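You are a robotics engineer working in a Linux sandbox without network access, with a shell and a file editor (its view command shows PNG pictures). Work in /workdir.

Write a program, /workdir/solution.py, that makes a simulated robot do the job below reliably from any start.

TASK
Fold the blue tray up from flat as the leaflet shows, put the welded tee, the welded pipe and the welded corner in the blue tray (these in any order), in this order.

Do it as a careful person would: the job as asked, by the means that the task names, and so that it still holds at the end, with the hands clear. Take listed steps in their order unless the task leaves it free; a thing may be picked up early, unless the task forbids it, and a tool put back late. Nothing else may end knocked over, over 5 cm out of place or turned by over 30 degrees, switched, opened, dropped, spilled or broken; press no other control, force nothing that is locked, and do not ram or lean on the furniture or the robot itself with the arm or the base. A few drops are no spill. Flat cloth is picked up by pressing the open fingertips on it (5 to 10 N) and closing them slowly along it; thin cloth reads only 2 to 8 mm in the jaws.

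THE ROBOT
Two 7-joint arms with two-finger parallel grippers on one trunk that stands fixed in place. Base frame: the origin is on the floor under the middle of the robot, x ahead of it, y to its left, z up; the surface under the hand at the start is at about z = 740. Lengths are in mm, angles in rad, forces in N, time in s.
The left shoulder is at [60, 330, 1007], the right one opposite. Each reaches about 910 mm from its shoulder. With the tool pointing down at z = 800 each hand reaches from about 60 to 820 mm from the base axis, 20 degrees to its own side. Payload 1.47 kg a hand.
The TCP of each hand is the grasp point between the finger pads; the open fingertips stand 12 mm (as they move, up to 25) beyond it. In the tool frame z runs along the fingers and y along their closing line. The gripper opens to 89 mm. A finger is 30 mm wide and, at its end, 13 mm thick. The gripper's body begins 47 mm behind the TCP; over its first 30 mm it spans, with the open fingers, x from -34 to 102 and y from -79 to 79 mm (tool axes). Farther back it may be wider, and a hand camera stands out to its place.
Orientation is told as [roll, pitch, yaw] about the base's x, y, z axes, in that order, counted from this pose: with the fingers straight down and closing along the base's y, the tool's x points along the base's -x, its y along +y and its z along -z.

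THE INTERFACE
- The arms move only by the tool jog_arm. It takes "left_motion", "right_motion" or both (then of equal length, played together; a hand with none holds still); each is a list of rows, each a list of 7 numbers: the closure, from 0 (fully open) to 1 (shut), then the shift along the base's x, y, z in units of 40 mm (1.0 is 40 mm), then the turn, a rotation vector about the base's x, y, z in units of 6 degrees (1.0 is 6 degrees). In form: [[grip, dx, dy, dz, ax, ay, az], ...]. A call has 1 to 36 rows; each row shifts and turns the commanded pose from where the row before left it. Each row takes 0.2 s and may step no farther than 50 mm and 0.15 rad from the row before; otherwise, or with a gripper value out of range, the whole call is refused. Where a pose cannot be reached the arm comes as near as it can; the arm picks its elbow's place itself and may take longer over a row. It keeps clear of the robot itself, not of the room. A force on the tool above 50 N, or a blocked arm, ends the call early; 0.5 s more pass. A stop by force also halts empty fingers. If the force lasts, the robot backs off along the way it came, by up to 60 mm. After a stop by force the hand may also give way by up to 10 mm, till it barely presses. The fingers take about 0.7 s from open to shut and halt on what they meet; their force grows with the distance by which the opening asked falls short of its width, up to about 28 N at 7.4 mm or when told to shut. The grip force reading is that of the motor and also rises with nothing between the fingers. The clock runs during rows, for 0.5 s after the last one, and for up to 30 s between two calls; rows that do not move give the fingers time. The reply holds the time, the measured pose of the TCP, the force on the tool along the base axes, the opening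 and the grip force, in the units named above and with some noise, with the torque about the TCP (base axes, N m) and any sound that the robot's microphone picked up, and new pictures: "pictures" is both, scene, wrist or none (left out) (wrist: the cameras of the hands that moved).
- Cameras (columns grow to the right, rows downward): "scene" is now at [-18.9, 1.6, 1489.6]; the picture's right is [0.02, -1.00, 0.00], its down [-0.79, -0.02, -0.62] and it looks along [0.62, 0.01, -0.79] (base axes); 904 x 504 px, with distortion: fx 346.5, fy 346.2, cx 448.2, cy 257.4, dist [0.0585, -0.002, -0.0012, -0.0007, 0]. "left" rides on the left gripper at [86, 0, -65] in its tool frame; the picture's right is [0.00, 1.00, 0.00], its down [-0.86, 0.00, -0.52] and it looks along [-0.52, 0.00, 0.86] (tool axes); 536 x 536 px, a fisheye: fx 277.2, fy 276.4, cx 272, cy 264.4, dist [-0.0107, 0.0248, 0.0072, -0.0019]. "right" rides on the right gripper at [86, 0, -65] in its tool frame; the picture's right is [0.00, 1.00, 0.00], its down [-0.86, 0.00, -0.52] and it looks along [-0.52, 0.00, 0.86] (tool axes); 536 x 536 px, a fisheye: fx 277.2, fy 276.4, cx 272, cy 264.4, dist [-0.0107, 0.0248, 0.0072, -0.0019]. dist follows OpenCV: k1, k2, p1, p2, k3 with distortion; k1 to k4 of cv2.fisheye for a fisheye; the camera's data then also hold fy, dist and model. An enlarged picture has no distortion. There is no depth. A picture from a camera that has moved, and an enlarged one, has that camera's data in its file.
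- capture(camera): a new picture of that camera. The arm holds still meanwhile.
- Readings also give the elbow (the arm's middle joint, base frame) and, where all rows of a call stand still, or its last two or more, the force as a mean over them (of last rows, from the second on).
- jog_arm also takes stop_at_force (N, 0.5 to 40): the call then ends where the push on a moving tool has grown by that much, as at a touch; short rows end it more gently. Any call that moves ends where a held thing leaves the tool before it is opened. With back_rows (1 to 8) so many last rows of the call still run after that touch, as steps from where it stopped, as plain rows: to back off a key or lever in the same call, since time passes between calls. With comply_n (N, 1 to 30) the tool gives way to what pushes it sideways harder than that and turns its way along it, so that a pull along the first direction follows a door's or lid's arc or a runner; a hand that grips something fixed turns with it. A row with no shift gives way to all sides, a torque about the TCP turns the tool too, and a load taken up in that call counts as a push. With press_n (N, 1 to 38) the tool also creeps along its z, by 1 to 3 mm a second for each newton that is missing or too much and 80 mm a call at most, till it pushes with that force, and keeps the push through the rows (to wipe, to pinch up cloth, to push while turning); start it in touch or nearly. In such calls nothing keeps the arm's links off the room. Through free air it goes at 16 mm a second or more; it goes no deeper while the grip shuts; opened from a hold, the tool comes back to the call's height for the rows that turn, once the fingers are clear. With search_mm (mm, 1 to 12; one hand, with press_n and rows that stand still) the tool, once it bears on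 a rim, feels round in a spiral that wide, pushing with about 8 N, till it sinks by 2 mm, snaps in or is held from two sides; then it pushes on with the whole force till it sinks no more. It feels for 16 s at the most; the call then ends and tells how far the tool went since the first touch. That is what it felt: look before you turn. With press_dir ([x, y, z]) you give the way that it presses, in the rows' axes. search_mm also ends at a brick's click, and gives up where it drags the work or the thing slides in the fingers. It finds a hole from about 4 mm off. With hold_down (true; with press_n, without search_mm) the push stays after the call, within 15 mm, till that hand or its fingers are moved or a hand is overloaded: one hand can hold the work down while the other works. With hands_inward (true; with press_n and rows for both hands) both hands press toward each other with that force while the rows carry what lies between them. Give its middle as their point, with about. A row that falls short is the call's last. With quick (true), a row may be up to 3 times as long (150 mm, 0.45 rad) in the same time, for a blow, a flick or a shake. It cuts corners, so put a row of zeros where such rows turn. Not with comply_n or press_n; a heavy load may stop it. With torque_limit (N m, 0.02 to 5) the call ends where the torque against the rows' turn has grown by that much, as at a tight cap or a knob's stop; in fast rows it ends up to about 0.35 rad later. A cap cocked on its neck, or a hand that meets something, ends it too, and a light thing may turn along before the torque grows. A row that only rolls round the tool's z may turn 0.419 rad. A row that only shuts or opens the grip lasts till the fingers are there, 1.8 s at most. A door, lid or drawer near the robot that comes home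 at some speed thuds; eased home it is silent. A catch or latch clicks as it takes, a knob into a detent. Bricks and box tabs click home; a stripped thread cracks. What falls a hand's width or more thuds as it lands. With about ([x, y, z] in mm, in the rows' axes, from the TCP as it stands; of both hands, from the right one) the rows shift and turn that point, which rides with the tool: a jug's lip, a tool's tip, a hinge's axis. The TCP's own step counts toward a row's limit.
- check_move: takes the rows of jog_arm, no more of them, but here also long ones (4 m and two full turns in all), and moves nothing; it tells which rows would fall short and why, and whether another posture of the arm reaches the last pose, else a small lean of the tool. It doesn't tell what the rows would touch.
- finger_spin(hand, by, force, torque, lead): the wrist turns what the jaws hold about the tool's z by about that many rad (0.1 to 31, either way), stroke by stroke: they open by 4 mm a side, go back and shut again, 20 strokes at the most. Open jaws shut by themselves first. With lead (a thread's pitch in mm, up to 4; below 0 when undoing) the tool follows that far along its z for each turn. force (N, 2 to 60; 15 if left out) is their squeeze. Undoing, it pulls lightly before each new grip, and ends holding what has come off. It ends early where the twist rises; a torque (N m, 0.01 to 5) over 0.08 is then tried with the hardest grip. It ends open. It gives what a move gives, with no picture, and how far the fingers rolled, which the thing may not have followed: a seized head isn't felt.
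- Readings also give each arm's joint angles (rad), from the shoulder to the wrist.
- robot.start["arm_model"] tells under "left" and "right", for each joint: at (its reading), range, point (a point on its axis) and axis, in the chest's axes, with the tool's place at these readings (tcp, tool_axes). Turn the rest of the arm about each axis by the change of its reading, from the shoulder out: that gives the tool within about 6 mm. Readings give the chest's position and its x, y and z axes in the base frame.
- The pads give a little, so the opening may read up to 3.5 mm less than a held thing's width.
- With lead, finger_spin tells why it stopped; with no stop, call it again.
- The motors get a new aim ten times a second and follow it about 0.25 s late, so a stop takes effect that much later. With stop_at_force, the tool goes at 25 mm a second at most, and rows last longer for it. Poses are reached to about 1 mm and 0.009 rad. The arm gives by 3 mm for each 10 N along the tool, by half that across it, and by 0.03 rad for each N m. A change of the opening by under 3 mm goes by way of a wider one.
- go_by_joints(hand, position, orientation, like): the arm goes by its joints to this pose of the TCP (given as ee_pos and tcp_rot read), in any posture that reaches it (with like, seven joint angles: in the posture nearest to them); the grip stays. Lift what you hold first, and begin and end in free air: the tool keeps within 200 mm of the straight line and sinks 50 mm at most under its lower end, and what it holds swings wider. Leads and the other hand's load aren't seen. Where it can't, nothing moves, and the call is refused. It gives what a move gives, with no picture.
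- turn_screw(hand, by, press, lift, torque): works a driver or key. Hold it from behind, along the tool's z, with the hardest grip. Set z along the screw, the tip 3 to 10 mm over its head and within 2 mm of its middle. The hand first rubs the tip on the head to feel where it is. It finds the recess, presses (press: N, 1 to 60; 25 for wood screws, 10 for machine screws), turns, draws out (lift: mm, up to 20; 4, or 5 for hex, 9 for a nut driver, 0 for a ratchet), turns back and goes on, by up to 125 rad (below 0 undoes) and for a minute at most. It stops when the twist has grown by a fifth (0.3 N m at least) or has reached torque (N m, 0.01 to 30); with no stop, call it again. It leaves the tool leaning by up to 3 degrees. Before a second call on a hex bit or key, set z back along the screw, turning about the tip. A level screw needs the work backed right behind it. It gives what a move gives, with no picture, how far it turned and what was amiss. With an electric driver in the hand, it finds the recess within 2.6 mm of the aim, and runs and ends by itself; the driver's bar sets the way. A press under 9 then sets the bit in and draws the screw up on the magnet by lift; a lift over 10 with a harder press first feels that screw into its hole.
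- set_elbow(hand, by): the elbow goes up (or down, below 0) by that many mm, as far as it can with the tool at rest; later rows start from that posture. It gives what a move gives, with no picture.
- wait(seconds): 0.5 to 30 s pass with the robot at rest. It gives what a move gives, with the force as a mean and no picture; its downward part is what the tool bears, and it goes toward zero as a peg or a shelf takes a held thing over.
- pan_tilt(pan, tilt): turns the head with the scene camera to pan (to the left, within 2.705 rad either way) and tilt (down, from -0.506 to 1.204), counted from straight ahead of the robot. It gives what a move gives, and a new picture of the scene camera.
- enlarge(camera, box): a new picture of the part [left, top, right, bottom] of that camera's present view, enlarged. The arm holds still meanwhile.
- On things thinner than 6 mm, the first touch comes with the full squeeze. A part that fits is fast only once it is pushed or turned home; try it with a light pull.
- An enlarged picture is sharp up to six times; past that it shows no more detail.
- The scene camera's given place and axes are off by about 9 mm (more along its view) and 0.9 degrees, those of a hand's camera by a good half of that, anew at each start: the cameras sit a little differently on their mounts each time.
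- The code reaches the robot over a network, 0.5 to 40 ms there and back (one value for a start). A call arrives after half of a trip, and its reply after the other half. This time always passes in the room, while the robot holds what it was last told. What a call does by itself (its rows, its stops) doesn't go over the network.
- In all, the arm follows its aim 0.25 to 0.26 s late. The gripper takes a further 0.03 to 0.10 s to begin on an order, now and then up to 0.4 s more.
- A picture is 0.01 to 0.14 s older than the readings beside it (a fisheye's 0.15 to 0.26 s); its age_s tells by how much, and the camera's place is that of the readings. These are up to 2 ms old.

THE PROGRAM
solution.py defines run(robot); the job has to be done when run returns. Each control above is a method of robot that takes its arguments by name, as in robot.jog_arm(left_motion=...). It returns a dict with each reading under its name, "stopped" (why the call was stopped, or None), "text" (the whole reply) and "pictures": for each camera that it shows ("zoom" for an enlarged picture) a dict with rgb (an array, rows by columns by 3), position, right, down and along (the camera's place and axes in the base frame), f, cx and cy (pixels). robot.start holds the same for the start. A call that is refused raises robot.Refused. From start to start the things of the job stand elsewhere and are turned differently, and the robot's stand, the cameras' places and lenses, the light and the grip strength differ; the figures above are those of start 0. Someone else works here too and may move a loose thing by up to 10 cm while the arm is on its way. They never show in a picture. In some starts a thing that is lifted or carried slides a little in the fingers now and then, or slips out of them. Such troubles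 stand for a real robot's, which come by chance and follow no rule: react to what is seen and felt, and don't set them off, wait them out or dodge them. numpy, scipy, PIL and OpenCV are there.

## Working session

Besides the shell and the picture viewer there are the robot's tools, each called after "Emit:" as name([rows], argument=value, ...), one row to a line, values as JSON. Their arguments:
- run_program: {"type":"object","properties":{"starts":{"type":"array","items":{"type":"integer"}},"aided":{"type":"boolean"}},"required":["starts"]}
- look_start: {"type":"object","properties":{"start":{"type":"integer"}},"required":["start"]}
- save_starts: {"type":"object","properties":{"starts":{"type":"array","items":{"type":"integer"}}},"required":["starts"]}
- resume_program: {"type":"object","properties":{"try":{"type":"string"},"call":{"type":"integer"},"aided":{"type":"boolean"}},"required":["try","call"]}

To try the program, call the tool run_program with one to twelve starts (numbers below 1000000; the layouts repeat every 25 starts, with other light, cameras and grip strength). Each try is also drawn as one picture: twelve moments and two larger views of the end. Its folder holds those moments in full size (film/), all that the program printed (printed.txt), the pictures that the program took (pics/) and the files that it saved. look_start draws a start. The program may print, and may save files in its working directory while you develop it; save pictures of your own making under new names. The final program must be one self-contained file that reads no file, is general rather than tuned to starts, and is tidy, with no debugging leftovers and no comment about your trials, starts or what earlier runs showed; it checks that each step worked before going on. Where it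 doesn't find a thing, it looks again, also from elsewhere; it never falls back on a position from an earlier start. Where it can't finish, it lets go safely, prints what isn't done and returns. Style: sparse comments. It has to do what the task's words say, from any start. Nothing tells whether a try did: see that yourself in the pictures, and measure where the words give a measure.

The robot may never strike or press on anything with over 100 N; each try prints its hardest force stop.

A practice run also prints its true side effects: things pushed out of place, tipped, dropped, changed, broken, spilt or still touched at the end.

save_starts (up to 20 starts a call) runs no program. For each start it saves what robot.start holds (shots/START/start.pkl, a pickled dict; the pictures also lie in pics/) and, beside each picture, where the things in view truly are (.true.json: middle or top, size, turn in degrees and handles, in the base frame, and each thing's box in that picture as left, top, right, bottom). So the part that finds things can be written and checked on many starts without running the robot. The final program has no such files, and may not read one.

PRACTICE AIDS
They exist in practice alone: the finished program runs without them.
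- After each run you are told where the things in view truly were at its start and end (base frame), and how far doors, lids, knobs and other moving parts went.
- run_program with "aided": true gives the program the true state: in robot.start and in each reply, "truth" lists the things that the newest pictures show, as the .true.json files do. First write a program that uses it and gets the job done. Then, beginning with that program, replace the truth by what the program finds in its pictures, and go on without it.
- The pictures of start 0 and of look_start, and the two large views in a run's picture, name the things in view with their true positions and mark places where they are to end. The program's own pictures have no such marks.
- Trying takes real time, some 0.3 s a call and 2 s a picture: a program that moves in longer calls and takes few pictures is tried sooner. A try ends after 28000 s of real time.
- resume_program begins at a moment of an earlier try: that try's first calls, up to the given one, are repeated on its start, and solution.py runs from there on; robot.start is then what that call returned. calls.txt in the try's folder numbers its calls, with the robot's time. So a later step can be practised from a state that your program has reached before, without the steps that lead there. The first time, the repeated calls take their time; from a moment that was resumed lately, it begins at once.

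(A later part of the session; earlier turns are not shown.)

Emit:
run_program(starts=[125,128,154,133,134,167,143,169,146,122,24,126], aided=false)

```text
start 125: the program ran to its end; ended at 1346 s after 667 calls; force stops 16, the hardest at 50 N; side effects: none; picture: runs/101_start125/film.png
truly, at the start (base frame, mm): blue tray middle [618.0, -36.0, 743.0], turned 74.0 degrees; welded tee middle [564.0, 298.0, 758.0], turned 31.0 degrees; blue tray inside top [614.0, -35.0, 744.0], turned 74.0 degrees; welded pipe middle [548.0, -401.0, 760.0], turned -156.0 degrees; welded corner middle [609.0, -439.0, 758.0], turned -97.0 degrees; blue tray left inner wall middle [561.0, -237.0, 744.0], turned to -0.0 degrees (shut 90.0, open 0.0); blue tray left wall top middle [571.0, -204.0, 744.0], turned to -0.0 degrees (shut 90.0, open 0.0); blue tray left back ear middle [488.0, -139.0, 743.0], turned to -0.0 degrees (shut 90.0, open 0.0); blue tray back wall middle [524.0, -9.0, 742.0], turned to 0.0 degrees (shut 90.0, open 0.0); blue tray left outer wall middle [580.0, -171.0, 744.0], turned to -0.3 degrees (shut 90.0, open 0.0); blue tray right back ear middle [562.0, 120.0, 742.0], turned to 0.4 degrees (shut 90.0, open 0.0); blue tray left front ear middle [675.0, -192.0, 744.0], turned to -0.0 degrees (shut 90.0, open 0.0); blue tray right outer wall middle [656.0, 99.0, 742.0], turned to 0.2 degrees (shut 90.0, open 0.0); blue tray right wall top middle [666.0, 133.0, 742.0], turned to 0.0 degrees (shut 90.0, open 0.0); blue tray right inner wall middle [675.0, 166.0, 742.0], turned to 0.0 degrees (shut 90.0, open 0.0)
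truly, at the end (base frame, mm): blue tray middle [488.0, 37.0, 741.0], turned 91.0 degrees; welded tee middle [490.0, 91.0, 761.0], turned 91.0 degrees; blue tray inside top [484.0, 37.0, 743.0], turned 91.0 degrees; welded pipe middle [490.0, 34.0, 763.0], turned -61.0 degrees; welded corner middle [511.0, -23.0, 761.0], turned 1.0 degrees; blue tray right wall top middle [487.0, 142.0, 805.0], turned to 76.1 degrees (shut 90.0, open 0.0); blue tray right back ear middle [448.0, 141.0, 774.0], turned to 89.6 degrees (shut 90.0, open 0.0); blue tray right outer wall middle [487.0, 145.0, 773.0], turned to 89.7 degrees (shut 90.0, open 0.0); blue tray right inner wall middle [487.0, 138.0, 775.0], turned to 103.0 degrees (shut 90.0, open 0.0); blue tray right front ear middle [527.0, 142.0, 774.0], turned to 89.6 degrees (shut 90.0, open 0.0); long apron middle [604.0, -751.0, 767.0], turned 0.0 degrees; blue tray left wall top middle [490.0, -69.0, 805.0], turned to 85.0 degrees (shut 90.0, open 0.0); long apron middle [604.0, -797.0, 767.0], turned 0.0 degrees
truly, parts that move: blue tray left inner wall turns from 90 (shut) to 0 (open) degrees: -0 at the start, -0 to 131.8 on the way, 94.3 at the end; blue tray left wall top turns from 90 (shut) to 0 (open) degrees: -0 at the start, -0.2 to 86.2 on the way, 85 at the end; blue tray left back ear turns from 90 (shut) to 0 (open) degrees: -0 at the start, -2.2 to 155.4 on the way, 89.5 at the end; blue tray back wall turns from 90 (shut) to 0 (open) degrees: 0 at the start, 0 to 136.2 on the way, 84.6 at the end; blue tray left outer wall turns from 90 (shut) to 0 (open) degrees: -0.3 at the start, -0.8 to 91 on the way, 89.5 at the end; blue tray right back ear turns from 90 (shut) to 0 (open) degrees: 0.4 at the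 start, -2.2 to 153.2 on the way, 89.6 at the end; blue tray left front ear turns from 90 (shut) to 0 (open) degrees: -0 at the start, -6.1 to 152.4 on the way, 89.5 at the end; blue tray right outer wall turns from 90 (shut) to 0 (open) degrees: 0.2 at the start, -0.8 to 90.5 on the way, 89.7 at the end

start 128: the program ran to its end; ended at 1174 s after 500 calls; force stops 11, the hardest at 50 N; side effects: none; picture: runs/101_start128/film.png
truly, at the start (base frame, mm): blue tray middle [519.0, -134.0, 742.0], turned -4.0 degrees; welded tee middle [482.0, 81.0, 758.0], turned -62.0 degrees; blue tray inside top [520.0, -130.0, 743.0], turned -4.0 degrees; welded pipe middle [589.0, -378.0, 760.0], turned -43.0 degrees; welded corner middle [481.0, -468.0, 758.0], turned -128.0 degrees; blue tray back wall middle [526.0, -36.0, 742.0], turned to -0.0 degrees (shut 90.0, open 0.0); blue tray right back ear middle [661.0, -46.0, 742.0], turned to 0.7 degrees (shut 90.0, open 0.0); blue tray left back ear middle [391.0, -28.0, 742.0], turned to 0.1 degrees (shut 90.0, open 0.0); blue tray right outer wall middle [659.0, -143.0, 743.0], turned to 1.9 degrees (shut 90.0, open 0.0); blue tray left outer wall middle [380.0, -124.0, 742.0], turned to -0.2 degrees (shut 90.0, open 0.0); blue tray right wall top middle [694.0, -146.0, 744.0], turned to 0.1 degrees (shut 90.0, open 0.0); blue tray left wall top middle [345.0, -122.0, 741.0], turned to -0.1 degrees (shut 90.0, open 0.0); blue tray front wall middle [513.0, -232.0, 742.0], turned to 0.1 degrees (shut 90.0, open 0.0); leaflet middle [792.0, -156.0, 873.0], turned -94.0 degrees; blue tray left inner wall middle [311.0, -119.0, 741.0], turned to -0.1 degrees (shut 90.0, open 0.0); blue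 tray right front ear middle [647.0, -240.0, 742.0], turned to 0.1 degrees (shut 90.0, open 0.0)
truly, at the end (base frame, mm): blue tray middle [518.0, -137.0, 741.0], turned -3.0 degrees; welded tee middle [482.0, 81.0, 758.0], turned -62.0 degrees; blue tray inside top [519.0, -133.0, 743.0], turned -3.0 degrees; welded pipe middle [589.0, -378.0, 760.0], turned -43.0 degrees; welded corner middle [481.0, -468.0, 758.0], turned -128.0 degrees; blue tray front wall middle [513.0, -235.0, 742.0], turned to 0.2 degrees (shut 90.0, open 0.0); blue tray left front ear middle [378.0, -226.0, 742.0], turned to 0.6 degrees (shut 90.0, open 0.0); blue tray right front ear middle [648.0, -242.0, 742.0], turned to 0.3 degrees (shut 90.0, open 0.0); blue tray left outer wall middle [379.0, -129.0, 742.0], turned to 0.3 degrees (shut 90.0, open 0.0); blue tray left wall top middle [344.0, -127.0, 742.0], turned to -0.2 degrees (shut 90.0, open 0.0); blue tray left inner wall middle [310.0, -125.0, 742.0], turned to -0.1 degrees (shut 90.0, open 0.0)
truly, parts that move: blue tray back wall turns from 90 (shut) to 0 (open) degrees: -0 at the start, -0 to 0.3 on the way, 0.2 at the end; blue tray right back ear turns from 90 (shut) to 0 (open) degrees: 0.7 at the start, 0.7 to 1.8 on the way, 1.7 at the end; blue tray left back ear turns from 90 (shut) to 0 (open) degrees: 0.1 at the start, 0 to 1.1 on the way, 0.6 at the end; blue tray right outer wall turns from 90 (shut) to 0 (open) degrees: 1.9 at the start, 0 to 4.2 on the way, 0.6 at the end; blue tray left outer wall turns from 90 (shut) to 0 (open) degrees: -0.2 at the start, -0.2 to 0.8 on the way, 0.3 at the end; blue tray right wall top turns from 90 (shut) to 0 (open) degrees: 0.1 at the start, 0.1 to 17.1 on the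 way, 15.3 at the end; blue tray left wall top turns from 90 (shut) to 0 (open) degrees: -0.1 at the start, -0.2 to -0.1 on the way, -0.2 at the end; blue tray front wall turns from 90 (shut) to 0 (open) degrees: 0.1 at the start, -0 to 0.3 on the way, 0.2 at the end
drag: stopped in row 9 (left hand): the force on the tool passed its limit at 50 N (the readings are from after the stop); the commanded pose is now the measured one
Not done: folding the tray, the tee, the pipe, the corner (the blank stays caught under the leaflet).

start 154: the program ran to its end; ended at 1333 s after 737 calls; force stops 5, the hardest at 50 N; side effects: none; picture: runs/101_start154/film.png
truly, at the start (base frame, mm): blue tray middle [575.0, 10.0, 743.0], turned 139.0 degrees; welded tee middle [548.0, 291.0, 758.0], turned 26.0 degrees; blue tray inside top [573.0, 7.0, 745.0], turned 139.0 degrees; welded pipe middle [502.0, -254.0, 760.0], turned 11.0 degrees; welded corner middle [681.0, -272.0, 758.0], turned -160.0 degrees; blue tray right inner wall middle [417.0, 147.0, 743.0], turned to 0.1 degrees (shut 90.0, open 0.0); blue tray right wall top middle [443.0, 125.0, 743.0], turned to -0.1 degrees (shut 90.0, open 0.0); blue tray right outer wall middle [470.0, 102.0, 743.0], turned to -0.2 degrees (shut 90.0, open 0.0); blue tray right front ear middle [537.0, 172.0, 745.0], turned to -0.1 degrees (shut 90.0, open 0.0); blue tray back wall middle [511.0, -64.0, 742.0], turned to 1.5 degrees (shut 90.0, open 0.0); blue tray right back ear middle [410.0, 26.0, 742.0], turned to 0.0 degrees (shut 90.0, open 0.0); blue tray left back ear middle [614.0, -151.0, 742.0], turned to 0.5 degrees (shut 90.0, open 0.0); blue tray front wall middle [640.0, 84.0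, 745.0], turned to -0.1 degrees (shut 90.0, open 0.0); blue tray left outer wall middle [681.0, -82.0, 744.0], turned to 1.2 degrees (shut 90.0, open 0.0); blue tray left wall top middle [707.0, -105.0, 744.0], turned to 0.1 degrees (shut 90.0, open 0.0); blue tray left inner wall middle [733.0, -127.0, 745.0], turned to 0.1 degrees (shut 90.0, open 0.0)
truly, at the end (base frame, mm): blue tray middle [485.0, 38.0, 741.0], turned 91.0 degrees; welded tee middle [483.0, 97.0, 761.0], turned 91.0 degrees; blue tray inside top [481.0, 38.0, 743.0], turned 91.0 degrees; welded pipe middle [487.0, 40.0, 763.0], turned 87.0 degrees; welded corner middle [486.0, -16.0, 761.0], turned -89.0 degrees; long apron middle [554.0, -701.0, 767.0], turned 0.0 degrees; blue tray right wall top middle [483.0, 143.0, 805.0], turned to 77.8 degrees (shut 90.0, open 0.0); long apron middle [554.0, -747.0, 767.0], turned 0.0 degrees; blue tray right outer wall middle [483.0, 146.0, 773.0], turned to 89.7 degrees (shut 90.0, open 0.0); blue tray right back ear middle [443.0, 142.0, 774.0], turned to 89.6 degrees (shut 90.0, open 0.0); blue tray right inner wall middle [483.0, 139.0, 775.0], turned to 101.4 degrees (shut 90.0, open 0.0); blue tray right front ear middle [521.0, 144.0, 773.0], turned to 89.6 degrees (shut 90.0, open 0.0); long rib middle [554.0, -793.0, 767.0], turned 0.0 degrees; blue tray left wall top middle [487.0, -68.0, 805.0], turned to 84.2 degrees (shut 90.0, open 0.0)
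truly, parts that move: blue tray right inner wall turns from 90 (shut) to 0 (open) degrees: 0.1 at the start, -0.1 to 137.1 on the way, 101.4 at the end; blue tray right wall top turns from 90 (shut) to 0 (open) degrees: -0.1 at the start, -0.4 to 80.6 on the way, 77.8 at the end; blue tray right outer wall turns from 90 (shut) to 0 (open) degrees: -0.2 at the start, -0.2 to 90.5 on the way, 89.7 at the end; blue tray right front ear turns from 90 (shut) to 0 (open) degrees: -0.1 at the start, -9.1 to 154 on the way, 89.6 at the end; blue tray back wall turns from 90 (shut) to 0 (open) degrees: 1.5 at the start, 0 to 135.8 on the way, 84.6 at the end; blue tray right back ear turns from 90 (shut) to 0 (open) degrees: 0 at the start, -1.8 to 154.2 on the way, 89.6 at the end; blue tray left back ear turns from 90 (shut) to 0 (open) degrees: 0.5 at the start, -1.8 to 152.2 on the way, 89.5 at the end; blue tray front wall turns from 90 (shut) to 0 (open) degrees: -0.1 at the start, -0.6 to 140.8 on the way, 87.4 at the end
shift_part: the tee slipped out of the fingers

start 133: the program ran to its end; ended at 680 s after 553 calls; force stops 18, the hardest at 50 N; side effects: none; picture: runs/101_start133/film.png
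truly, at the start (base frame, mm): blue tray middle [591.0, 92.0, 747.0], turned 152.0 degrees; welded tee middle [625.0, 297.0, 758.0], turned -92.0 degrees; blue tray inside top [589.0, 89.0, 748.0], turned 152.0 degrees; welded pipe middle [433.0, -477.0, 760.0], turned 106.0 degrees; welded corner middle [765.0, -255.0, 758.0], turned 69.0 degrees; blue tray right wall top middle [436.0, 173.0, 753.0], turned to -0.1 degrees (shut 90.0, open 0.0); blue tray right outer wall middle [467.0, 157.0, 752.0], turned to -0.4 degrees (shut 90.0, open 0.0); blue tray right inner wall middle [406.0, 189.0, 754.0], turned to -0.0 degrees (shut 90.0, open 0.0); blue tray right back ear middle [427.0, 69.0, 751.0], turned to 0.1 degrees (shut 90.0, open 0.0); blue tray right front ear middle [516.0, 241.0, 752.0], turned to -0.2 degrees (shut 90.0, open 0.0); blue tray back wall middle [545.0, 5.0, 746.0], turned to 0.5 degrees (shut 90.0, open 0.0); blue tray front wall middle [636.0, 180.0, 747.0], turned to -1.6 degrees (shut 90.0, open 0.0); blue tray left outer wall middle [715.0, 28.0, 743.0], turned to 3.2 degrees (shut 90.0, open 0.0); blue tray left back ear middle [666.0, -56.0, 742.0], turned to 1.9 degrees (shut 90.0, open 0.0); blue tray left front ear middle [755.0, 116.0, 743.0], turned to 2.6 degrees (shut 90.0, open 0.0); blue tray left wall top middle [746.0, 12.0, 744.0], turned to 0.1 degrees (shut 90.0, open 0.0)
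truly, at the end (base frame, mm): blue tray middle [733.0, 125.0, 743.0], turned 148.0 degrees; welded tee middle [645.0, 410.0, 758.0], turned -96.0 degrees; blue tray inside top [730.0, 122.0, 744.0], turned 148.0 degrees; welded pipe middle [433.0, -477.0, 760.0], turned 106.0 degrees; welded corner middle [765.0, -255.0, 758.0], turned 69.0 degrees; blue tray right inner wall middle [555.0, 236.0, 743.0], turned to 0.1 degrees (shut 90.0, open 0.0); blue tray right wall top middle [584.0, 218.0, 743.0], turned to 0.0 degrees (shut 90.0, open 0.0); blue tray right front ear middle [669.0, 279.0, 744.0], turned to -0.2 degrees (shut 90.0, open 0.0); blue tray right outer wall middle [614.0, 199.0, 743.0], turned to 0.1 degrees (shut 90.0, open 0.0); blue tray right back ear middle [567.0, 114.0, 742.0], turned to 0.2 degrees (shut 90.0, open 0.0)
truly, parts that move: blue tray right wall top turns from 90 (shut) to 0 (open) degrees: -0.1 at the start, -0.3 to 0.1 on the way, 0 at the end; blue tray right outer wall turns from 90 (shut) to 0 (open) degrees: -0.4 at the start, -1.1 to 0.5 on the way, 0.1 at the end; blue tray right inner wall turns from 90 (shut) to 0 (open) degrees: -0 at the start, -0.2 to 0.1 on the way, 0.1 at the end; blue tray right back ear turns from 90 (shut) to 0 (open) degrees: 0.1 at the start, -0.1 to 1.3 on the way, 0.2 at the end; blue tray right front ear turns from 90 (shut) to 0 (open) degrees: -0.2 at the start, -0.5 to 0.7 on the way, -0.2 at the end; blue tray back wall turns from 90 (shut) to 0 (open) degrees: 0.5 at the start, 0 to 1.3 on the way, 1.3 at the end; blue tray front wall turns from 90 (shut) to 0 (open) degrees: -1.6 at the start, -2.1 to -1.2 on the way, -2 at the end; blue tray left outer wall turns from 90 (shut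) to 0 (open) degrees: 3.2 at the start, 0.9 to 5.3 on the way, 1.8 at the end
drag: stopped in row 5 (right hand): the force on the tool passed its limit at 50 N (the readings are from after the stop); the commanded pose is now the measured one
push: no place to pin the blank
Not done: folding the tray, the tee, the pipe, the corner (the blank stays caught under the leaflet).

start 134: the program ran to its end; ended at 1166 s after 974 calls; force stops 0; side effects: none; picture: runs/101_start134/film.png
truly, at the start (base frame, mm): blue tray middle [564.0, 167.0, 742.0], turned -134.0 degrees; welded tee middle [512.0, 396.0, 758.0], turned -21.0 degrees; blue tray inside top [566.0, 165.0, 744.0], turned -134.0 degrees; welded pipe middle [649.0, -130.0, 760.0], turned -80.0 degrees; welded corner middle [604.0, -58.0, 758.0], turned -148.0 degrees; blue tray right inner wall middle [418.0, 17.0, 742.0], turned to -0.0 degrees (shut 90.0, open 0.0); blue tray right back ear middle [539.0, 3.0, 745.0], turned to -0.0 degrees (shut 90.0, open 0.0); blue tray right wall top middle [442.0, 42.0, 742.0], turned to -0.0 degrees (shut 90.0, open 0.0); blue tray right outer wall middle [466.0, 67.0, 742.0], turned to 0.1 degrees (shut 90.0, open 0.0); blue tray front wall middle [493.0, 236.0, 742.0], turned to 0.8 degrees (shut 90.0, open 0.0); blue tray right front ear middle [400.0, 138.0, 742.0], turned to 0.4 degrees (shut 90.0, open 0.0); blue tray left front ear middle [588.0, 332.0, 742.0], turned to -0.0 degrees (shut 90.0, open 0.0); blue tray back wall middle [634.0, 99.0, 745.0], turned to 2.2 degrees (shut 90.0, open 0.0); blue tray left outer wall middle [661.0, 268.0, 744.0], turned to 2.7 degrees (shut 90.0, open 0.0); blue tray left wall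 top middle [685.0, 293.0, 745.0], turned to -0.6 degrees (shut 90.0, open 0.0); blue tray left inner wall middle [709.0, 318.0, 746.0], turned to -1.3 degrees (shut 90.0, open 0.0)
truly, at the end (base frame, mm): blue tray middle [587.0, 165.0, 742.0], turned -126.0 degrees; welded tee middle [512.0, 396.0, 758.0], turned -21.0 degrees; blue tray inside top [590.0, 163.0, 744.0], turned -126.0 degrees; welded pipe middle [649.0, -130.0, 760.0], turned -80.0 degrees; welded corner middle [604.0, -58.0, 758.0], turned -148.0 degrees; blue tray left front ear middle [589.0, 331.0, 742.0], turned to 0.7 degrees (shut 90.0, open 0.0); blue tray front wall middle [508.0, 223.0, 742.0], turned to 0.8 degrees (shut 90.0, open 0.0); blue tray left outer wall middle [670.0, 277.0, 743.0], turned to 1.5 degrees (shut 90.0, open 0.0); blue tray left wall top middle [691.0, 305.0, 744.0], turned to 0.5 degrees (shut 90.0, open 0.0); blue tray left inner wall middle [711.0, 333.0, 745.0], turned to -1.2 degrees (shut 90.0, open 0.0); long apron middle [604.0, -751.0, 767.0], turned 0.0 degrees; blue tray right front ear middle [429.0, 114.0, 742.0], turned to 0.5 degrees (shut 90.0, open 0.0); long apron middle [604.0, -797.0, 767.0], turned 0.0 degrees
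truly, parts that move: blue tray right inner wall turns from 90 (shut) to 0 (open) degrees: -0 at the start, -0.1 to -0 on the way, -0.1 at the end; blue tray right back ear turns from 90 (shut) to 0 (open) degrees: -0 at the start, -0.1 to -0 on the way, -0.1 at the end; blue tray right wall top turns from 90 (shut) to 0 (open) degrees: -0 at the start, -0.1 to -0 on the way, -0.1 at the end; blue tray right outer wall turns from 90 (shut) to 0 (open) degrees: 0.1 at the start, 0 to 0.3 on the way, 0.1 at the end; blue tray front wall turns from 90 (shut) to 0 (open) degrees: 0.8 at the start, 0.4 to 1 on the way, 0.8 at the end; blue tray right front ear turns from 90 (shut) to 0 (open) degrees: 0.4 at the start, 0.4 to 0.8 on the way, 0.5 at the end; blue tray left front ear turns from 90 (shut) to 0 (open) degrees: -0 at the start, -0 to 0.9 on the way, 0.7 at the end; blue tray back wall turns from 90 (shut) to 0 (open) degrees: 2.2 at the start, 1 to 2.6 on the way, 1.1 at the end
Not done: folding the tray, the tee, the pipe, the corner (the blank stays caught under the leaflet).

start 167: the program ran to its end; ended at 346 s after 183 calls; force stops 2, the hardest at 50 N; side effects: ws tee on the floor; tray right side is still touched; picture: runs/101_start167/film.png
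truly, at the start (base frame, mm): blue tray middle [648.0, -38.0, 742.0], turned 92.0 degrees; welded tee middle [398.0, 223.0, 758.0], turned -177.0 degrees; blue tray inside top [644.0, -38.0, 744.0], turned 92.0 degrees; welded pipe middle [533.0, -443.0, 760.0], turned -131.0 degrees; welded corner middle [479.0, -256.0, 758.0], turned -11.0 degrees; blue tray right back ear middle [546.0, 93.0, 744.0], turned to -0.0 degrees (shut 90.0, open 0.0); blue tray left back ear middle [556.0, -177.0, 742.0], turned to 0.4 degrees (shut 90.0, open 0.0); blue tray left inner wall middle [655.0, -247.0, 742.0], turned to -0.0 degrees (shut 90.0, open 0.0); blue tray left wall top middle [654.0, -213.0, 742.0], turned to -0.0 degrees (shut 90.0, open 0.0); blue tray right wall top middle [641.0, 136.0, 743.0], turned to -0.4 degrees (shut 90.0, open 0.0); blue tray right inner wall middle [640.0, 171.0, 743.0], turned to -0.6 degrees (shut 90.0, open 0.0); blue tray right outer wall middle [643.0, 102.0, 743.0], turned to -0.4 degrees (shut 90.0, open 0.0); blue tray back wall middle [550.0, -42.0, 743.0], turned to 1.2 degrees (shut 90.0, open 0.0); blue tray left outer wall middle [653.0, -178.0, 742.0], turned to 0.4 degrees (shut 90.0, open 0.0); blue tray left front ear middle [749.0, -170.0, 742.0], turned to 0.0 degrees (shut 90.0, open 0.0); blue tray right front ear middle [739.0, 100.0, 744.0], turned to -0.2 degrees (shut 90.0, open 0.0)
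truly, at the end (base frame, mm): blue tray middle [268.0, 58.0, 741.0], turned 115.0 degrees; welded tee middle [339.0, 498.0, 18.0], turned -60.0 degrees; blue tray inside top [264.0, 56.0, 743.0], turned 115.0 degrees; welded pipe middle [533.0, -443.0, 760.0], turned -131.0 degrees; welded corner middle [479.0, -256.0, 758.0], turned -11.0 degrees; leaflet middle [463.0, 217.0, 873.0], turned -51.0 degrees; blue tray right front ear middle [298.0, 221.0, 742.0], turned to 1.0 degrees (shut 90.0, open 0.0); blue tray right inner wall middle [178.0, 247.0, 742.0], turned to 0.1 degrees (shut 90.0, open 0.0); blue tray left inner wall middle [358.0, -131.0, 742.0], turned to -0.0 degrees (shut 90.0, open 0.0); long apron middle [554.0, -801.0, 767.0], turned 0.0 degrees; blue tray right wall top middle [193.0, 216.0, 742.0], turned to 0.0 degrees (shut 90.0, open 0.0); blue tray right outer wall middle [208.0, 184.0, 742.0], turned to 0.5 degrees (shut 90.0, open 0.0)
truly, parts that move: blue tray right back ear turns from 90 (shut) to 0 (open) degrees: -0 at the start, -2.4 to 1.1 on the way, -0 at the end; blue tray left back ear turns from 90 (shut) to 0 (open) degrees: 0.4 at the start, 0.3 to 1.4 on the way, 1.1 at the end; blue tray left inner wall turns from 90 (shut) to 0 (open) degrees: -0 at the start, -0.2 to 0.2 on the way, -0 at the end; blue tray left wall top turns from 90 (shut) to 0 (open) degrees: -0 at the start, -0.1 to 0.2 on the way, 0.1 at the end; blue tray right wall top turns from 90 (shut) to 0 (open) degrees: -0.4 at the start, -0.5 to 0.2 on the way, 0 at the end; blue tray right inner wall turns from 90 (shut) to 0 (open) degrees: -0.6 at the start, -0.6 to 0.3 on the way, 0.1 at the end; blue tray right outer wall turns from 90 (shut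) to 0 (open) degrees: -0.4 at the start, -0.9 to 1.4 on the way, 0.5 at the end; blue tray back wall turns from 90 (shut) to 0 (open) degrees: 1.2 at the start, -0.3 to 1.3 on the way, 0.8 at the end
drag: no place to pin the blank
drag: no place to pin the blank
drag: no place to pin the blank
Not done: folding the tray, the tee, the pipe, the corner (the blank stays caught under the leaflet).

start 143: the program ran to its end; ended at 444 s after 164 calls; force stops 0; side effects: none; picture: runs/101_start143/film.png
truly, at the start (base frame, mm): blue tray middle [551.0, 49.0, 742.0], turned -149.0 degrees; welded tee middle [564.0, 349.0, 758.0], turned -109.0 degrees; blue tray inside top [554.0, 45.0, 744.0], turned -149.0 degrees; welded pipe middle [452.0, -275.0, 760.0], turned 109.0 degrees; welded corner middle [572.0, -144.0, 758.0], turned 118.0 degrees; blue tray front wall middle [501.0, 133.0, 742.0], turned to 0.6 degrees (shut 90.0, open 0.0); blue tray right back ear middle [486.0, -104.0, 742.0], turned to -0.0 degrees (shut 90.0, open 0.0); blue tray right wall top middle [402.0, -41.0, 742.0], turned to -0.0 degrees (shut 90.0, open 0.0); blue tray right inner wall middle [372.0, -59.0, 742.0], turned to -0.0 degrees (shut 90.0, open 0.0); blue tray left front ear middle [617.0, 201.0, 742.0], turned to 0.1 degrees (shut 90.0, open 0.0); blue tray right outer wall middle [431.0, -23.0, 742.0], turned to -0.0 degrees (shut 90.0, open 0.0); blue tray right front ear middle [386.0, 62.0, 742.0], turned to 0.0 degrees (shut 90.0, open 0.0); blue tray back wall middle [602.0, -35.0, 742.0], turned to -1.4 degrees (shut 90.0, open 0.0); blue tray left outer wall middle [671.0, 121.0, 743.0], turned to 1.6 degrees (shut 90.0, open 0.0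); blue tray left wall top middle [701.0, 139.0, 744.0], turned to -0.0 degrees (shut 90.0, open 0.0); blue tray left inner wall middle [731.0, 157.0, 745.0], turned to -0.0 degrees (shut 90.0, open 0.0)
truly, at the end (base frame, mm): blue tray middle [550.0, 74.0, 743.0], turned -155.0 degrees; welded tee middle [564.0, 349.0, 758.0], turned -109.0 degrees; blue tray inside top [551.0, 71.0, 744.0], turned -155.0 degrees; welded pipe middle [452.0, -275.0, 760.0], turned 109.0 degrees; welded corner middle [572.0, -144.0, 758.0], turned 118.0 degrees; blue tray front wall middle [508.0, 164.0, 742.0], turned to -0.0 degrees (shut 90.0, open 0.0); blue tray left front ear middle [631.0, 219.0, 742.0], turned to -0.7 degrees (shut 90.0, open 0.0); blue tray right front ear middle [387.0, 106.0, 742.0], turned to 0.2 degrees (shut 90.0, open 0.0); long apron middle [604.0, -801.0, 767.0], turned 0.0 degrees
truly, parts that move: blue tray front wall turns from 90 (shut) to 0 (open) degrees: 0.6 at the start, -0 to 0.7 on the way, -0 at the end; blue tray right back ear turns from 90 (shut) to 0 (open) degrees: -0 at the start, -0 to 0.3 on the way, 0.3 at the end; blue tray right wall top turns from 90 (shut) to 0 (open) degrees: -0 at the start, -0.1 to -0 on the way, -0.1 at the end; blue tray right inner wall turns from 90 (shut) to 0 (open) degrees: -0 at the start, -0.1 to -0 on the way, -0.1 at the end; blue tray left front ear turns from 90 (shut) to 0 (open) degrees: 0.1 at the start, -0.7 to 0.1 on the way, -0.7 at the end; blue tray right outer wall turns from 90 (shut) to 0 (open) degrees: -0 at the start, -0.3 to 0.4 on the way, -0.3 at the end; blue tray right front ear turns from 90 (shut) to 0 (open) degrees: 0 at the start, 0 to 0.3 on the way, 0.2 at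 the end; blue tray back wall turns from 90 (shut) to 0 (open) degrees: -1.4 at the start, -1.5 to -0.8 on the way, -0.8 at the end
Not done: folding the tray, the tee, the pipe, the corner (the blank stays caught under the leaflet).

start 169: the program ran to its end; ended at 1204 s after 497 calls; force stops 9, the hardest at 50 N; side effects: none; picture: runs/101_start169/film.png
truly, at the start (base frame, mm): blue tray middle [666.0, -18.0, 742.0], turned 92.0 degrees; welded tee middle [434.0, 114.0, 758.0], turned 158.0 degrees; blue tray inside top [662.0, -18.0, 744.0], turned 92.0 degrees; welded pipe middle [454.0, -385.0, 760.0], turned -40.0 degrees; welded corner middle [608.0, -392.0, 758.0], turned -89.0 degrees; blue tray left back ear middle [573.0, -155.0, 742.0], turned to 0.0 degrees (shut 90.0, open 0.0); blue tray right back ear middle [565.0, 114.0, 742.0], turned to -0.0 degrees (shut 90.0, open 0.0); blue tray back wall middle [567.0, -21.0, 742.0], turned to 0.0 degrees (shut 90.0, open 0.0); blue tray left inner wall middle [672.0, -227.0, 742.0], turned to -0.0 degrees (shut 90.0, open 0.0); blue tray left wall top middle [671.0, -192.0, 742.0], turned to -0.0 degrees (shut 90.0, open 0.0); blue tray left outer wall middle [670.0, -158.0, 742.0], turned to -0.0 degrees (shut 90.0, open 0.0); blue tray right outer wall middle [661.0, 122.0, 742.0], turned to -0.0 degrees (shut 90.0, open 0.0); blue tray right wall top middle [660.0, 157.0, 742.0], turned to -0.0 degrees (shut 90.0, open 0.0)
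truly, at the end (base frame, mm): blue tray middle [704.0, 166.0, 743.0], turned 58.0 degrees; welded tee middle [434.0, 114.0, 758.0], turned 158.0 degrees; blue tray inside top [701.0, 168.0, 744.0], turned 58.0 degrees; welded pipe middle [454.0, -385.0, 760.0], turned -40.0 degrees; welded corner middle [608.0, -392.0, 758.0], turned -89.0 degrees; blue tray right back ear middle [693.0, 332.0, 744.0], turned to -0.1 degrees (shut 90.0, open 0.0); blue tray back wall middle [621.0, 218.0, 743.0], turned to 0.1 degrees (shut 90.0, open 0.0); long apron middle [604.0, -751.0, 767.0], turned 0.0 degrees; long apron middle [604.0, -797.0, 767.0], turned 0.0 degrees
truly, parts that move: blue tray left back ear turns from 90 (shut) to 0 (open) degrees: 0 at the start, 0 to 1.5 on the way, 0.7 at the end; blue tray right back ear turns from 90 (shut) to 0 (open) degrees: -0 at the start, -0.4 to 0.4 on the way, -0.1 at the end; blue tray back wall turns from 90 (shut) to 0 (open) degrees: 0 at the start, 0 to 1.3 on the way, 0.1 at the end; blue tray left inner wall turns from 90 (shut) to 0 (open) degrees: -0 at the start, -0.1 to 0.1 on the way, 0 at the end; blue tray left wall top turns from 90 (shut) to 0 (open) degrees: -0 at the start, -0.1 to 0.2 on the way, 0.1 at the end; blue tray left outer wall turns from 90 (shut) to 0 (open) degrees: -0 at the start, -0 to 1.2 on the way, 0.7 at the end; blue tray right outer wall turns from 90 (shut) to 0 (open) degrees: -0 at the start, -0.7 to 0.5 on the way, -0.4 at the end; blue tray right wall top turns from 90 (shut) to 0 (open) degrees: -0 at the start, -0.3 to -0 on the way, -0.1 at the end
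Not done: folding the tray, the tee, the pipe, the corner (the blank stays caught under the leaflet).

start 146: the program ran to its end; ended at 1248 s after 971 calls; force stops 1, the hardest at 50 N; side effects: none; picture: runs/101_start146/film.png
truly, at the start (base frame, mm): blue tray middle [599.0, 113.0, 743.0], turned -160.0 degrees; welded tee middle [627.0, 369.0, 758.0], turned 68.0 degrees; blue tray inside top [601.0, 109.0, 744.0], turned -160.0 degrees; welded pipe middle [649.0, -265.0, 760.0], turned -180.0 degrees; welded corner middle [643.0, -149.0, 758.0], turned 75.0 degrees; blue tray right front ear middle [439.0, 156.0, 743.0], turned to -0.0 degrees (shut 90.0, open 0.0); blue tray right back ear middle [507.0, -25.0, 742.0], turned to 0.2 degrees (shut 90.0, open 0.0); blue tray front wall middle [565.0, 205.0, 744.0], turned to -0.0 degrees (shut 90.0, open 0.0); blue tray right outer wall middle [468.0, 64.0, 742.0], turned to 0.3 degrees (shut 90.0, open 0.0); blue tray right wall top middle [436.0, 52.0, 742.0], turned to -0.0 degrees (shut 90.0, open 0.0); blue tray right inner wall middle [403.0, 40.0, 742.0], turned to -0.0 degrees (shut 90.0, open 0.0); blue tray back wall middle [634.0, 21.0, 743.0], turned to 1.7 degrees (shut 90.0, open 0.0); blue tray left front ear middle [692.0, 250.0, 745.0], turned to -0.0 degrees (shut 90.0, open 0.0)
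truly, at the end (base frame, mm): blue tray middle [600.0, 132.0, 743.0], turned -151.0 degrees; welded tee middle [627.0, 369.0, 758.0], turned 68.0 degrees; blue tray inside top [602.0, 128.0, 744.0], turned -151.0 degrees; welded pipe middle [649.0, -265.0, 760.0], turned -180.0 degrees; welded corner middle [643.0, -149.0, 758.0], turned 75.0 degrees; blue tray front wall middle [552.0, 217.0, 744.0], turned to 0.4 degrees (shut 90.0, open 0.0); blue tray left front ear middle [670.0, 282.0, 745.0], turned to 0.8 degrees (shut 90.0, open 0.0); long apron middle [654.0, -701.0, 767.0], turned 0.0 degrees; blue tray right front ear middle [435.0, 150.0, 744.0], turned to 0.4 degrees (shut 90.0, open 0.0); long apron middle [654.0, -747.0, 767.0], turned 0.0 degrees
truly, parts that move: blue tray right front ear turns from 90 (shut) to 0 (open) degrees: -0 at the start, -0 to 1 on the way, 0.4 at the end; blue tray right back ear turns from 90 (shut) to 0 (open) degrees: 0.2 at the start, 0.1 to 0.2 on the way, 0.1 at the end; blue tray front wall turns from 90 (shut) to 0 (open) degrees: -0 at the start, -0 to 0.7 on the way, 0.4 at the end; blue tray right outer wall turns from 90 (shut) to 0 (open) degrees: 0.3 at the start, 0 to 0.7 on the way, 0.5 at the end; blue tray right wall top turns from 90 (shut) to 0 (open) degrees: -0 at the start, -0.2 to -0 on the way, -0.2 at the end; blue tray right inner wall turns from 90 (shut) to 0 (open) degrees: -0 at the start, -0.1 to -0 on the way, -0.1 at the end; blue tray back wall turns from 90 (shut) to 0 (open) degrees: 1.7 at the start, 1.6 to 2.2 on the way, 2.1 at the end; blue tray left front ear turns from 90 (shut) to 0 (open) degrees: -0 at the start, -0 to 1.2 on the way, 0.8 at the end
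Not done: folding the tray, the tee, the pipe, the corner (the blank stays caught under the leaflet).

start 122: the program ran to its end; ended at 1268 s after 692 calls; force stops 0; side effects: none; picture: runs/101_start122/film.png
truly, at the start (base frame, mm): blue tray middle [596.0, 22.0, 743.0], turned -138.0 degrees; welded tee middle [548.0, 405.0, 758.0], turned -66.0 degrees; blue tray inside top [599.0, 19.0, 745.0], turned -138.0 degrees; welded pipe middle [683.0, -272.0, 760.0], turned 153.0 degrees; welded corner middle [650.0, -200.0, 758.0], turned -83.0 degrees; blue tray front wall middle [531.0, 95.0, 742.0], turned to 1.6 degrees (shut 90.0, open 0.0); blue tray left front ear middle [632.0, 184.0, 742.0], turned to 0.0 degrees (shut 90.0, open 0.0); blue tray right inner wall middle [441.0, -118.0, 743.0], turned to 0.0 degrees (shut 90.0, open 0.0); blue tray right wall top middle [467.0, -95.0, 743.0], turned to 0.0 degrees (shut 90.0, open 0.0); blue tray right outer wall middle [492.0, -72.0, 743.0], turned to -0.0 degrees (shut 90.0, open 0.0); blue tray right back ear middle [561.0, -140.0, 746.0], turned to -0.0 degrees (shut 90.0, open 0.0); blue tray right front ear middle [432.0, 4.0, 742.0], turned to 0.1 degrees (shut 90.0, open 0.0); blue tray left outer wall middle [700.0, 116.0, 744.0], turned to 0.6 degrees (shut 90.0, open 0.0); blue tray left wall top middle [726.0, 139.0, 744.0], turned to 1.0 degrees (shut 90.0, open 0.0); blue tray left inner wall middle [752.0, 162.0, 746.0], turned to 1.0 degrees (shut 90.0, open 0.0); blue tray back wall middle [662.0, -51.0, 746.0], turned to -1.0 degrees (shut 90.0, open 0.0)
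truly, at the end (base frame, mm): blue tray middle [617.0, 37.0, 742.0], turned -132.0 degrees; welded tee middle [548.0, 405.0, 758.0], turned -66.0 degrees; blue tray inside top [619.0, 34.0, 744.0], turned -132.0 degrees; welded pipe middle [683.0, -272.0, 760.0], turned 153.0 degrees; welded corner middle [650.0, -200.0, 758.0], turned -83.0 degrees; long apron middle [604.0, -651.0, 767.0], turned 0.0 degrees; long apron middle [604.0, -697.0, 767.0], turned 0.0 degrees; long rib middle [604.0, -743.0, 767.0], turned 0.0 degrees; blue tray left front ear middle [636.0, 201.0, 742.0], turned to 0.3 degrees (shut 90.0, open 0.0); blue tray right inner wall middle [476.0, -118.0, 742.0], turned to -0.0 degrees (shut 90.0, open 0.0); long rib middle [604.0, -789.0, 767.0], turned 0.0 degrees; blue tray right back ear middle [597.0, -128.0, 744.0], turned to -0.1 degrees (shut 90.0, open 0.0)
truly, parts that move: blue tray front wall turns from 90 (shut) to 0 (open) degrees: 1.6 at the start, 0.5 to 1.6 on the way, 1.1 at the end; blue tray left front ear turns from 90 (shut) to 0 (open) degrees: 0 at the start, 0 to 1.3 on the way, 0.3 at the end; blue tray right inner wall turns from 90 (shut) to 0 (open) degrees: 0 at the start, -0.1 to 0 on the way, -0 at the end; blue tray right wall top turns from 90 (shut) to 0 (open) degrees: 0 at the start, -0.3 to 0 on the way, -0 at the end; blue tray right outer wall turns from 90 (shut) to 0 (open) degrees: -0 at the start, -0.1 to 0.4 on the way, 0 at the end; blue tray right back ear turns from 90 (shut) to 0 (open) degrees: -0 at the start, -0.3 to -0 on the way, -0.1 at the end; blue tray right front ear turns from 90 (shut) to 0 (open) degrees: 0.1 at the start, 0 to 0.7 on the way, 0.3 at the end; blue tray left outer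 wall turns from 90 (shut) to 0 (open) degrees: 0.6 at the start, 0 to 1.7 on the way, 0.9 at the end
Not done: folding the tray, the tee, the pipe, the corner (the blank stays caught under the leaflet).

start 24: the program ran to its end; ended at 975 s after 511 calls; force stops 0; side effects: none; picture: runs/101_start24/film.png
truly, at the start (base frame, mm): blue tray middle [568.0, -25.0, 741.0], turned -109.0 degrees; welded tee middle [654.0, 246.0, 758.0], turned 16.0 degrees; blue tray inside top [571.0, -27.0, 743.0], turned -109.0 degrees; welded pipe middle [720.0, -265.0, 760.0], turned 105.0 degrees; welded corner middle [491.0, -327.0, 758.0], turned -20.0 degrees; blue tray right inner wall middle [500.0, -223.0, 741.0], turned to 0.0 degrees (shut 90.0, open 0.0); blue tray right wall top middle [511.0, -191.0, 741.0], turned to 0.0 degrees (shut 90.0, open 0.0); blue tray right outer wall middle [522.0, -158.0, 741.0], turned to 0.0 degrees (shut 90.0, open 0.0); blue tray right front ear middle [432.0, -121.0, 741.0], turned to 0.0 degrees (shut 90.0, open 0.0); blue tray right back ear middle [615.0, -184.0, 741.0], turned to 0.0 degrees (shut 90.0, open 0.0); blue tray left front ear middle [520.0, 134.0, 741.0], turned to 0.0 degrees (shut 90.0, open 0.0); blue tray front wall middle [475.0, 7.0, 741.0], turned to 0.0 degrees (shut 90.0, open 0.0); blue tray left outer wall middle [613.0, 107.0, 741.0], turned to 0.0 degrees (shut 90.0, open 0.0); blue tray left wall top middle [625.0, 140.0, 741.0], turned to 0.0 degrees (shut 90.0, open 0.0); blue tray left inner wall middle [636.0, 172.0, 741.0], turned to 0.0 degrees (shut 90.0, open 0.0); blue tray back wall middle [661.0, -57.0, 741.0], turned to 0.0 degrees (shut 90.0, open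 0.0)
truly, at the end (base frame, mm): blue tray middle [477.0, 43.0, 741.0], turned -90.0 degrees; welded tee middle [478.0, 100.0, 761.0], turned 90.0 degrees; blue tray inside top [481.0, 43.0, 743.0], turned -90.0 degrees; welded pipe middle [476.0, 42.0, 763.0], turned -171.0 degrees; welded corner middle [476.0, -12.0, 761.0], turned -90.0 degrees; blue tray left wall top middle [477.0, 149.0, 805.0], turned to 82.5 degrees (shut 90.0, open 0.0); blue tray left outer wall middle [477.0, 152.0, 773.0], turned to 89.6 degrees (shut 90.0, open 0.0); blue tray left front ear middle [439.0, 149.0, 773.0], turned to 89.6 degrees (shut 90.0, open 0.0); blue tray left inner wall middle [477.0, 145.0, 774.0], turned to 96.7 degrees (shut 90.0, open 0.0); blue tray left back ear middle [516.0, 148.0, 773.0], turned to 89.6 degrees (shut 90.0, open 0.0); long apron middle [604.0, -751.0, 767.0], turned 0.0 degrees; long apron middle [604.0, -797.0, 767.0], turned 0.0 degrees; blue tray right wall top middle [476.0, -62.0, 805.0], turned to 83.8 degrees (shut 90.0, open 0.0)
truly, parts that move: blue tray right inner wall turns from 90 (shut) to 0 (open) degrees: 0 at the start, 0 to 134.6 on the way, 95.5 at the end; blue tray right wall top turns from 90 (shut) to 0 (open) degrees: 0 at the start, -0.2 to 84.9 on the way, 83.8 at the end; blue tray right outer wall turns from 90 (shut) to 0 (open) degrees: 0 at the start, -0.1 to 90.4 on the way, 89.6 at the end; blue tray right front ear turns from 90 (shut) to 0 (open) degrees: 0 at the start, -1.3 to 151.1 on the way, 89.6 at the end; blue tray right back ear turns from 90 (shut) to 0 (open) degrees: 0 at the start, -6.7 to 156.7 on the way, 89.6 at the end; blue tray left front ear turns from 90 (shut) to 0 (open)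 degrees: 0 at the start, -1.3 to 153.8 on the way, 89.6 at the end; blue tray front wall turns from 90 (shut) to 0 (open) degrees: 0 at the start, 0 to 135.3 on the way, 86.9 at the end; blue tray left outer wall turns from 90 (shut) to 0 (open) degrees: 0 at the start, -0.1 to 90.4 on the way, 89.6 at the end

start 126: the program ran to its end; ended at 936 s after 484 calls; force stops 0; side effects: none; picture: runs/101_start126/film.png
truly, at the start (base frame, mm): blue tray middle [490.0, -21.0, 741.0], turned 111.0 degrees; welded tee middle [536.0, 366.0, 758.0], turned -142.0 degrees; blue tray inside top [486.0, -22.0, 743.0], turned 111.0 degrees; welded pipe middle [636.0, -309.0, 760.0], turned 87.0 degrees; welded corner middle [560.0, -297.0, 758.0], turned 6.0 degrees; blue tray left inner wall middle [565.0, -216.0, 741.0], turned to 0.0 degrees (shut 90.0, open 0.0); blue tray right wall top middle [427.0, 142.0, 741.0], turned to 0.0 degrees (shut 90.0, open 0.0); blue tray right outer wall middle [439.0, 110.0, 741.0], turned to 0.0 degrees (shut 90.0, open 0.0); blue tray right inner wall middle [414.0, 174.0, 741.0], turned to 0.0 degrees (shut 90.0, open 0.0); blue tray left wall top middle [553.0, -184.0, 741.0], turned to 0.0 degrees (shut 90.0, open 0.0); blue tray right front ear middle [531.0, 140.0, 741.0], turned to 0.0 degrees (shut 90.0, open 0.0); blue tray left back ear middle [448.0, -181.0, 741.0], turned to 0.0 degrees (shut 90.0, open 0.0); blue tray right back ear middle [351.0, 70.0, 741.0], turned to 0.0 degrees (shut 90.0, open 0.0); blue tray left outer wall middle [540.0, -151.0, 741.0], turned to 0.0 degrees (shut 90.0, open 0.0); blue tray front wall middle [581.0, 15.0, 741.0], turned to 0.0 degrees (shut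 90.0, open 0.0); blue tray left front ear middle [629.0, -112.0, 741.0], turned to 0.0 degrees (shut 90.0, open 0.0)
truly, at the end (base frame, mm): blue tray middle [493.0, 40.0, 741.0], turned 90.0 degrees; welded tee middle [494.0, 97.0, 761.0], turned -90.0 degrees; blue tray inside top [489.0, 40.0, 743.0], turned 90.0 degrees; welded pipe middle [493.0, 40.0, 763.0], turned 167.0 degrees; welded corner middle [494.0, -17.0, 761.0], turned 90.0 degrees; blue tray right wall top middle [492.0, 146.0, 805.0], turned to 80.0 degrees (shut 90.0, open 0.0); blue tray right back ear middle [452.0, 145.0, 774.0], turned to 89.5 degrees (shut 90.0, open 0.0); blue tray right outer wall middle [492.0, 149.0, 773.0], turned to 89.6 degrees (shut 90.0, open 0.0); blue tray right inner wall middle [492.0, 142.0, 775.0], turned to 99.2 degrees (shut 90.0, open 0.0); blue tray right front ear middle [531.0, 146.0, 774.0], turned to 89.5 degrees (shut 90.0, open 0.0); long apron middle [554.0, -801.0, 767.0], turned 0.0 degrees; blue tray left wall top middle [493.0, -65.0, 805.0], turned to 84.5 degrees (shut 90.0, open 0.0)
truly, parts that move: blue tray left inner wall turns from 90 (shut) to 0 (open) degrees: 0 at the start, -0.1 to 130.9 on the way, 94.8 at the end; blue tray right wall top turns from 90 (shut) to 0 (open) degrees: 0 at the start, -0.2 to 82.2 on the way, 80 at the end; blue tray right outer wall turns from 90 (shut) to 0 (open) degrees: 0 at the start, -0.1 to 90.4 on the way, 89.6 at the end; blue tray right inner wall turns from 90 (shut) to 0 (open) degrees: 0 at the start, 0 to 118.6 on the way, 99.2 at the end; blue tray left wall top turns from 90 (shut) to 0 (open) degrees: 0 at the start, -0.3 to 85.6 on the way, 84.5 at the end; blue tray right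 front ear turns from 90 (shut) to 0 (open) degrees: 0 at the start, -6.9 to 153.4 on the way, 89.5 at the end; blue tray left back ear turns from 90 (shut) to 0 (open) degrees: 0 at the start, -1.8 to 152.4 on the way, 89.5 at the end; blue tray right back ear turns from 90 (shut) to 0 (open) degrees: 0 at the start, -1.9 to 152.3 on the way, 89.5 at the end
```

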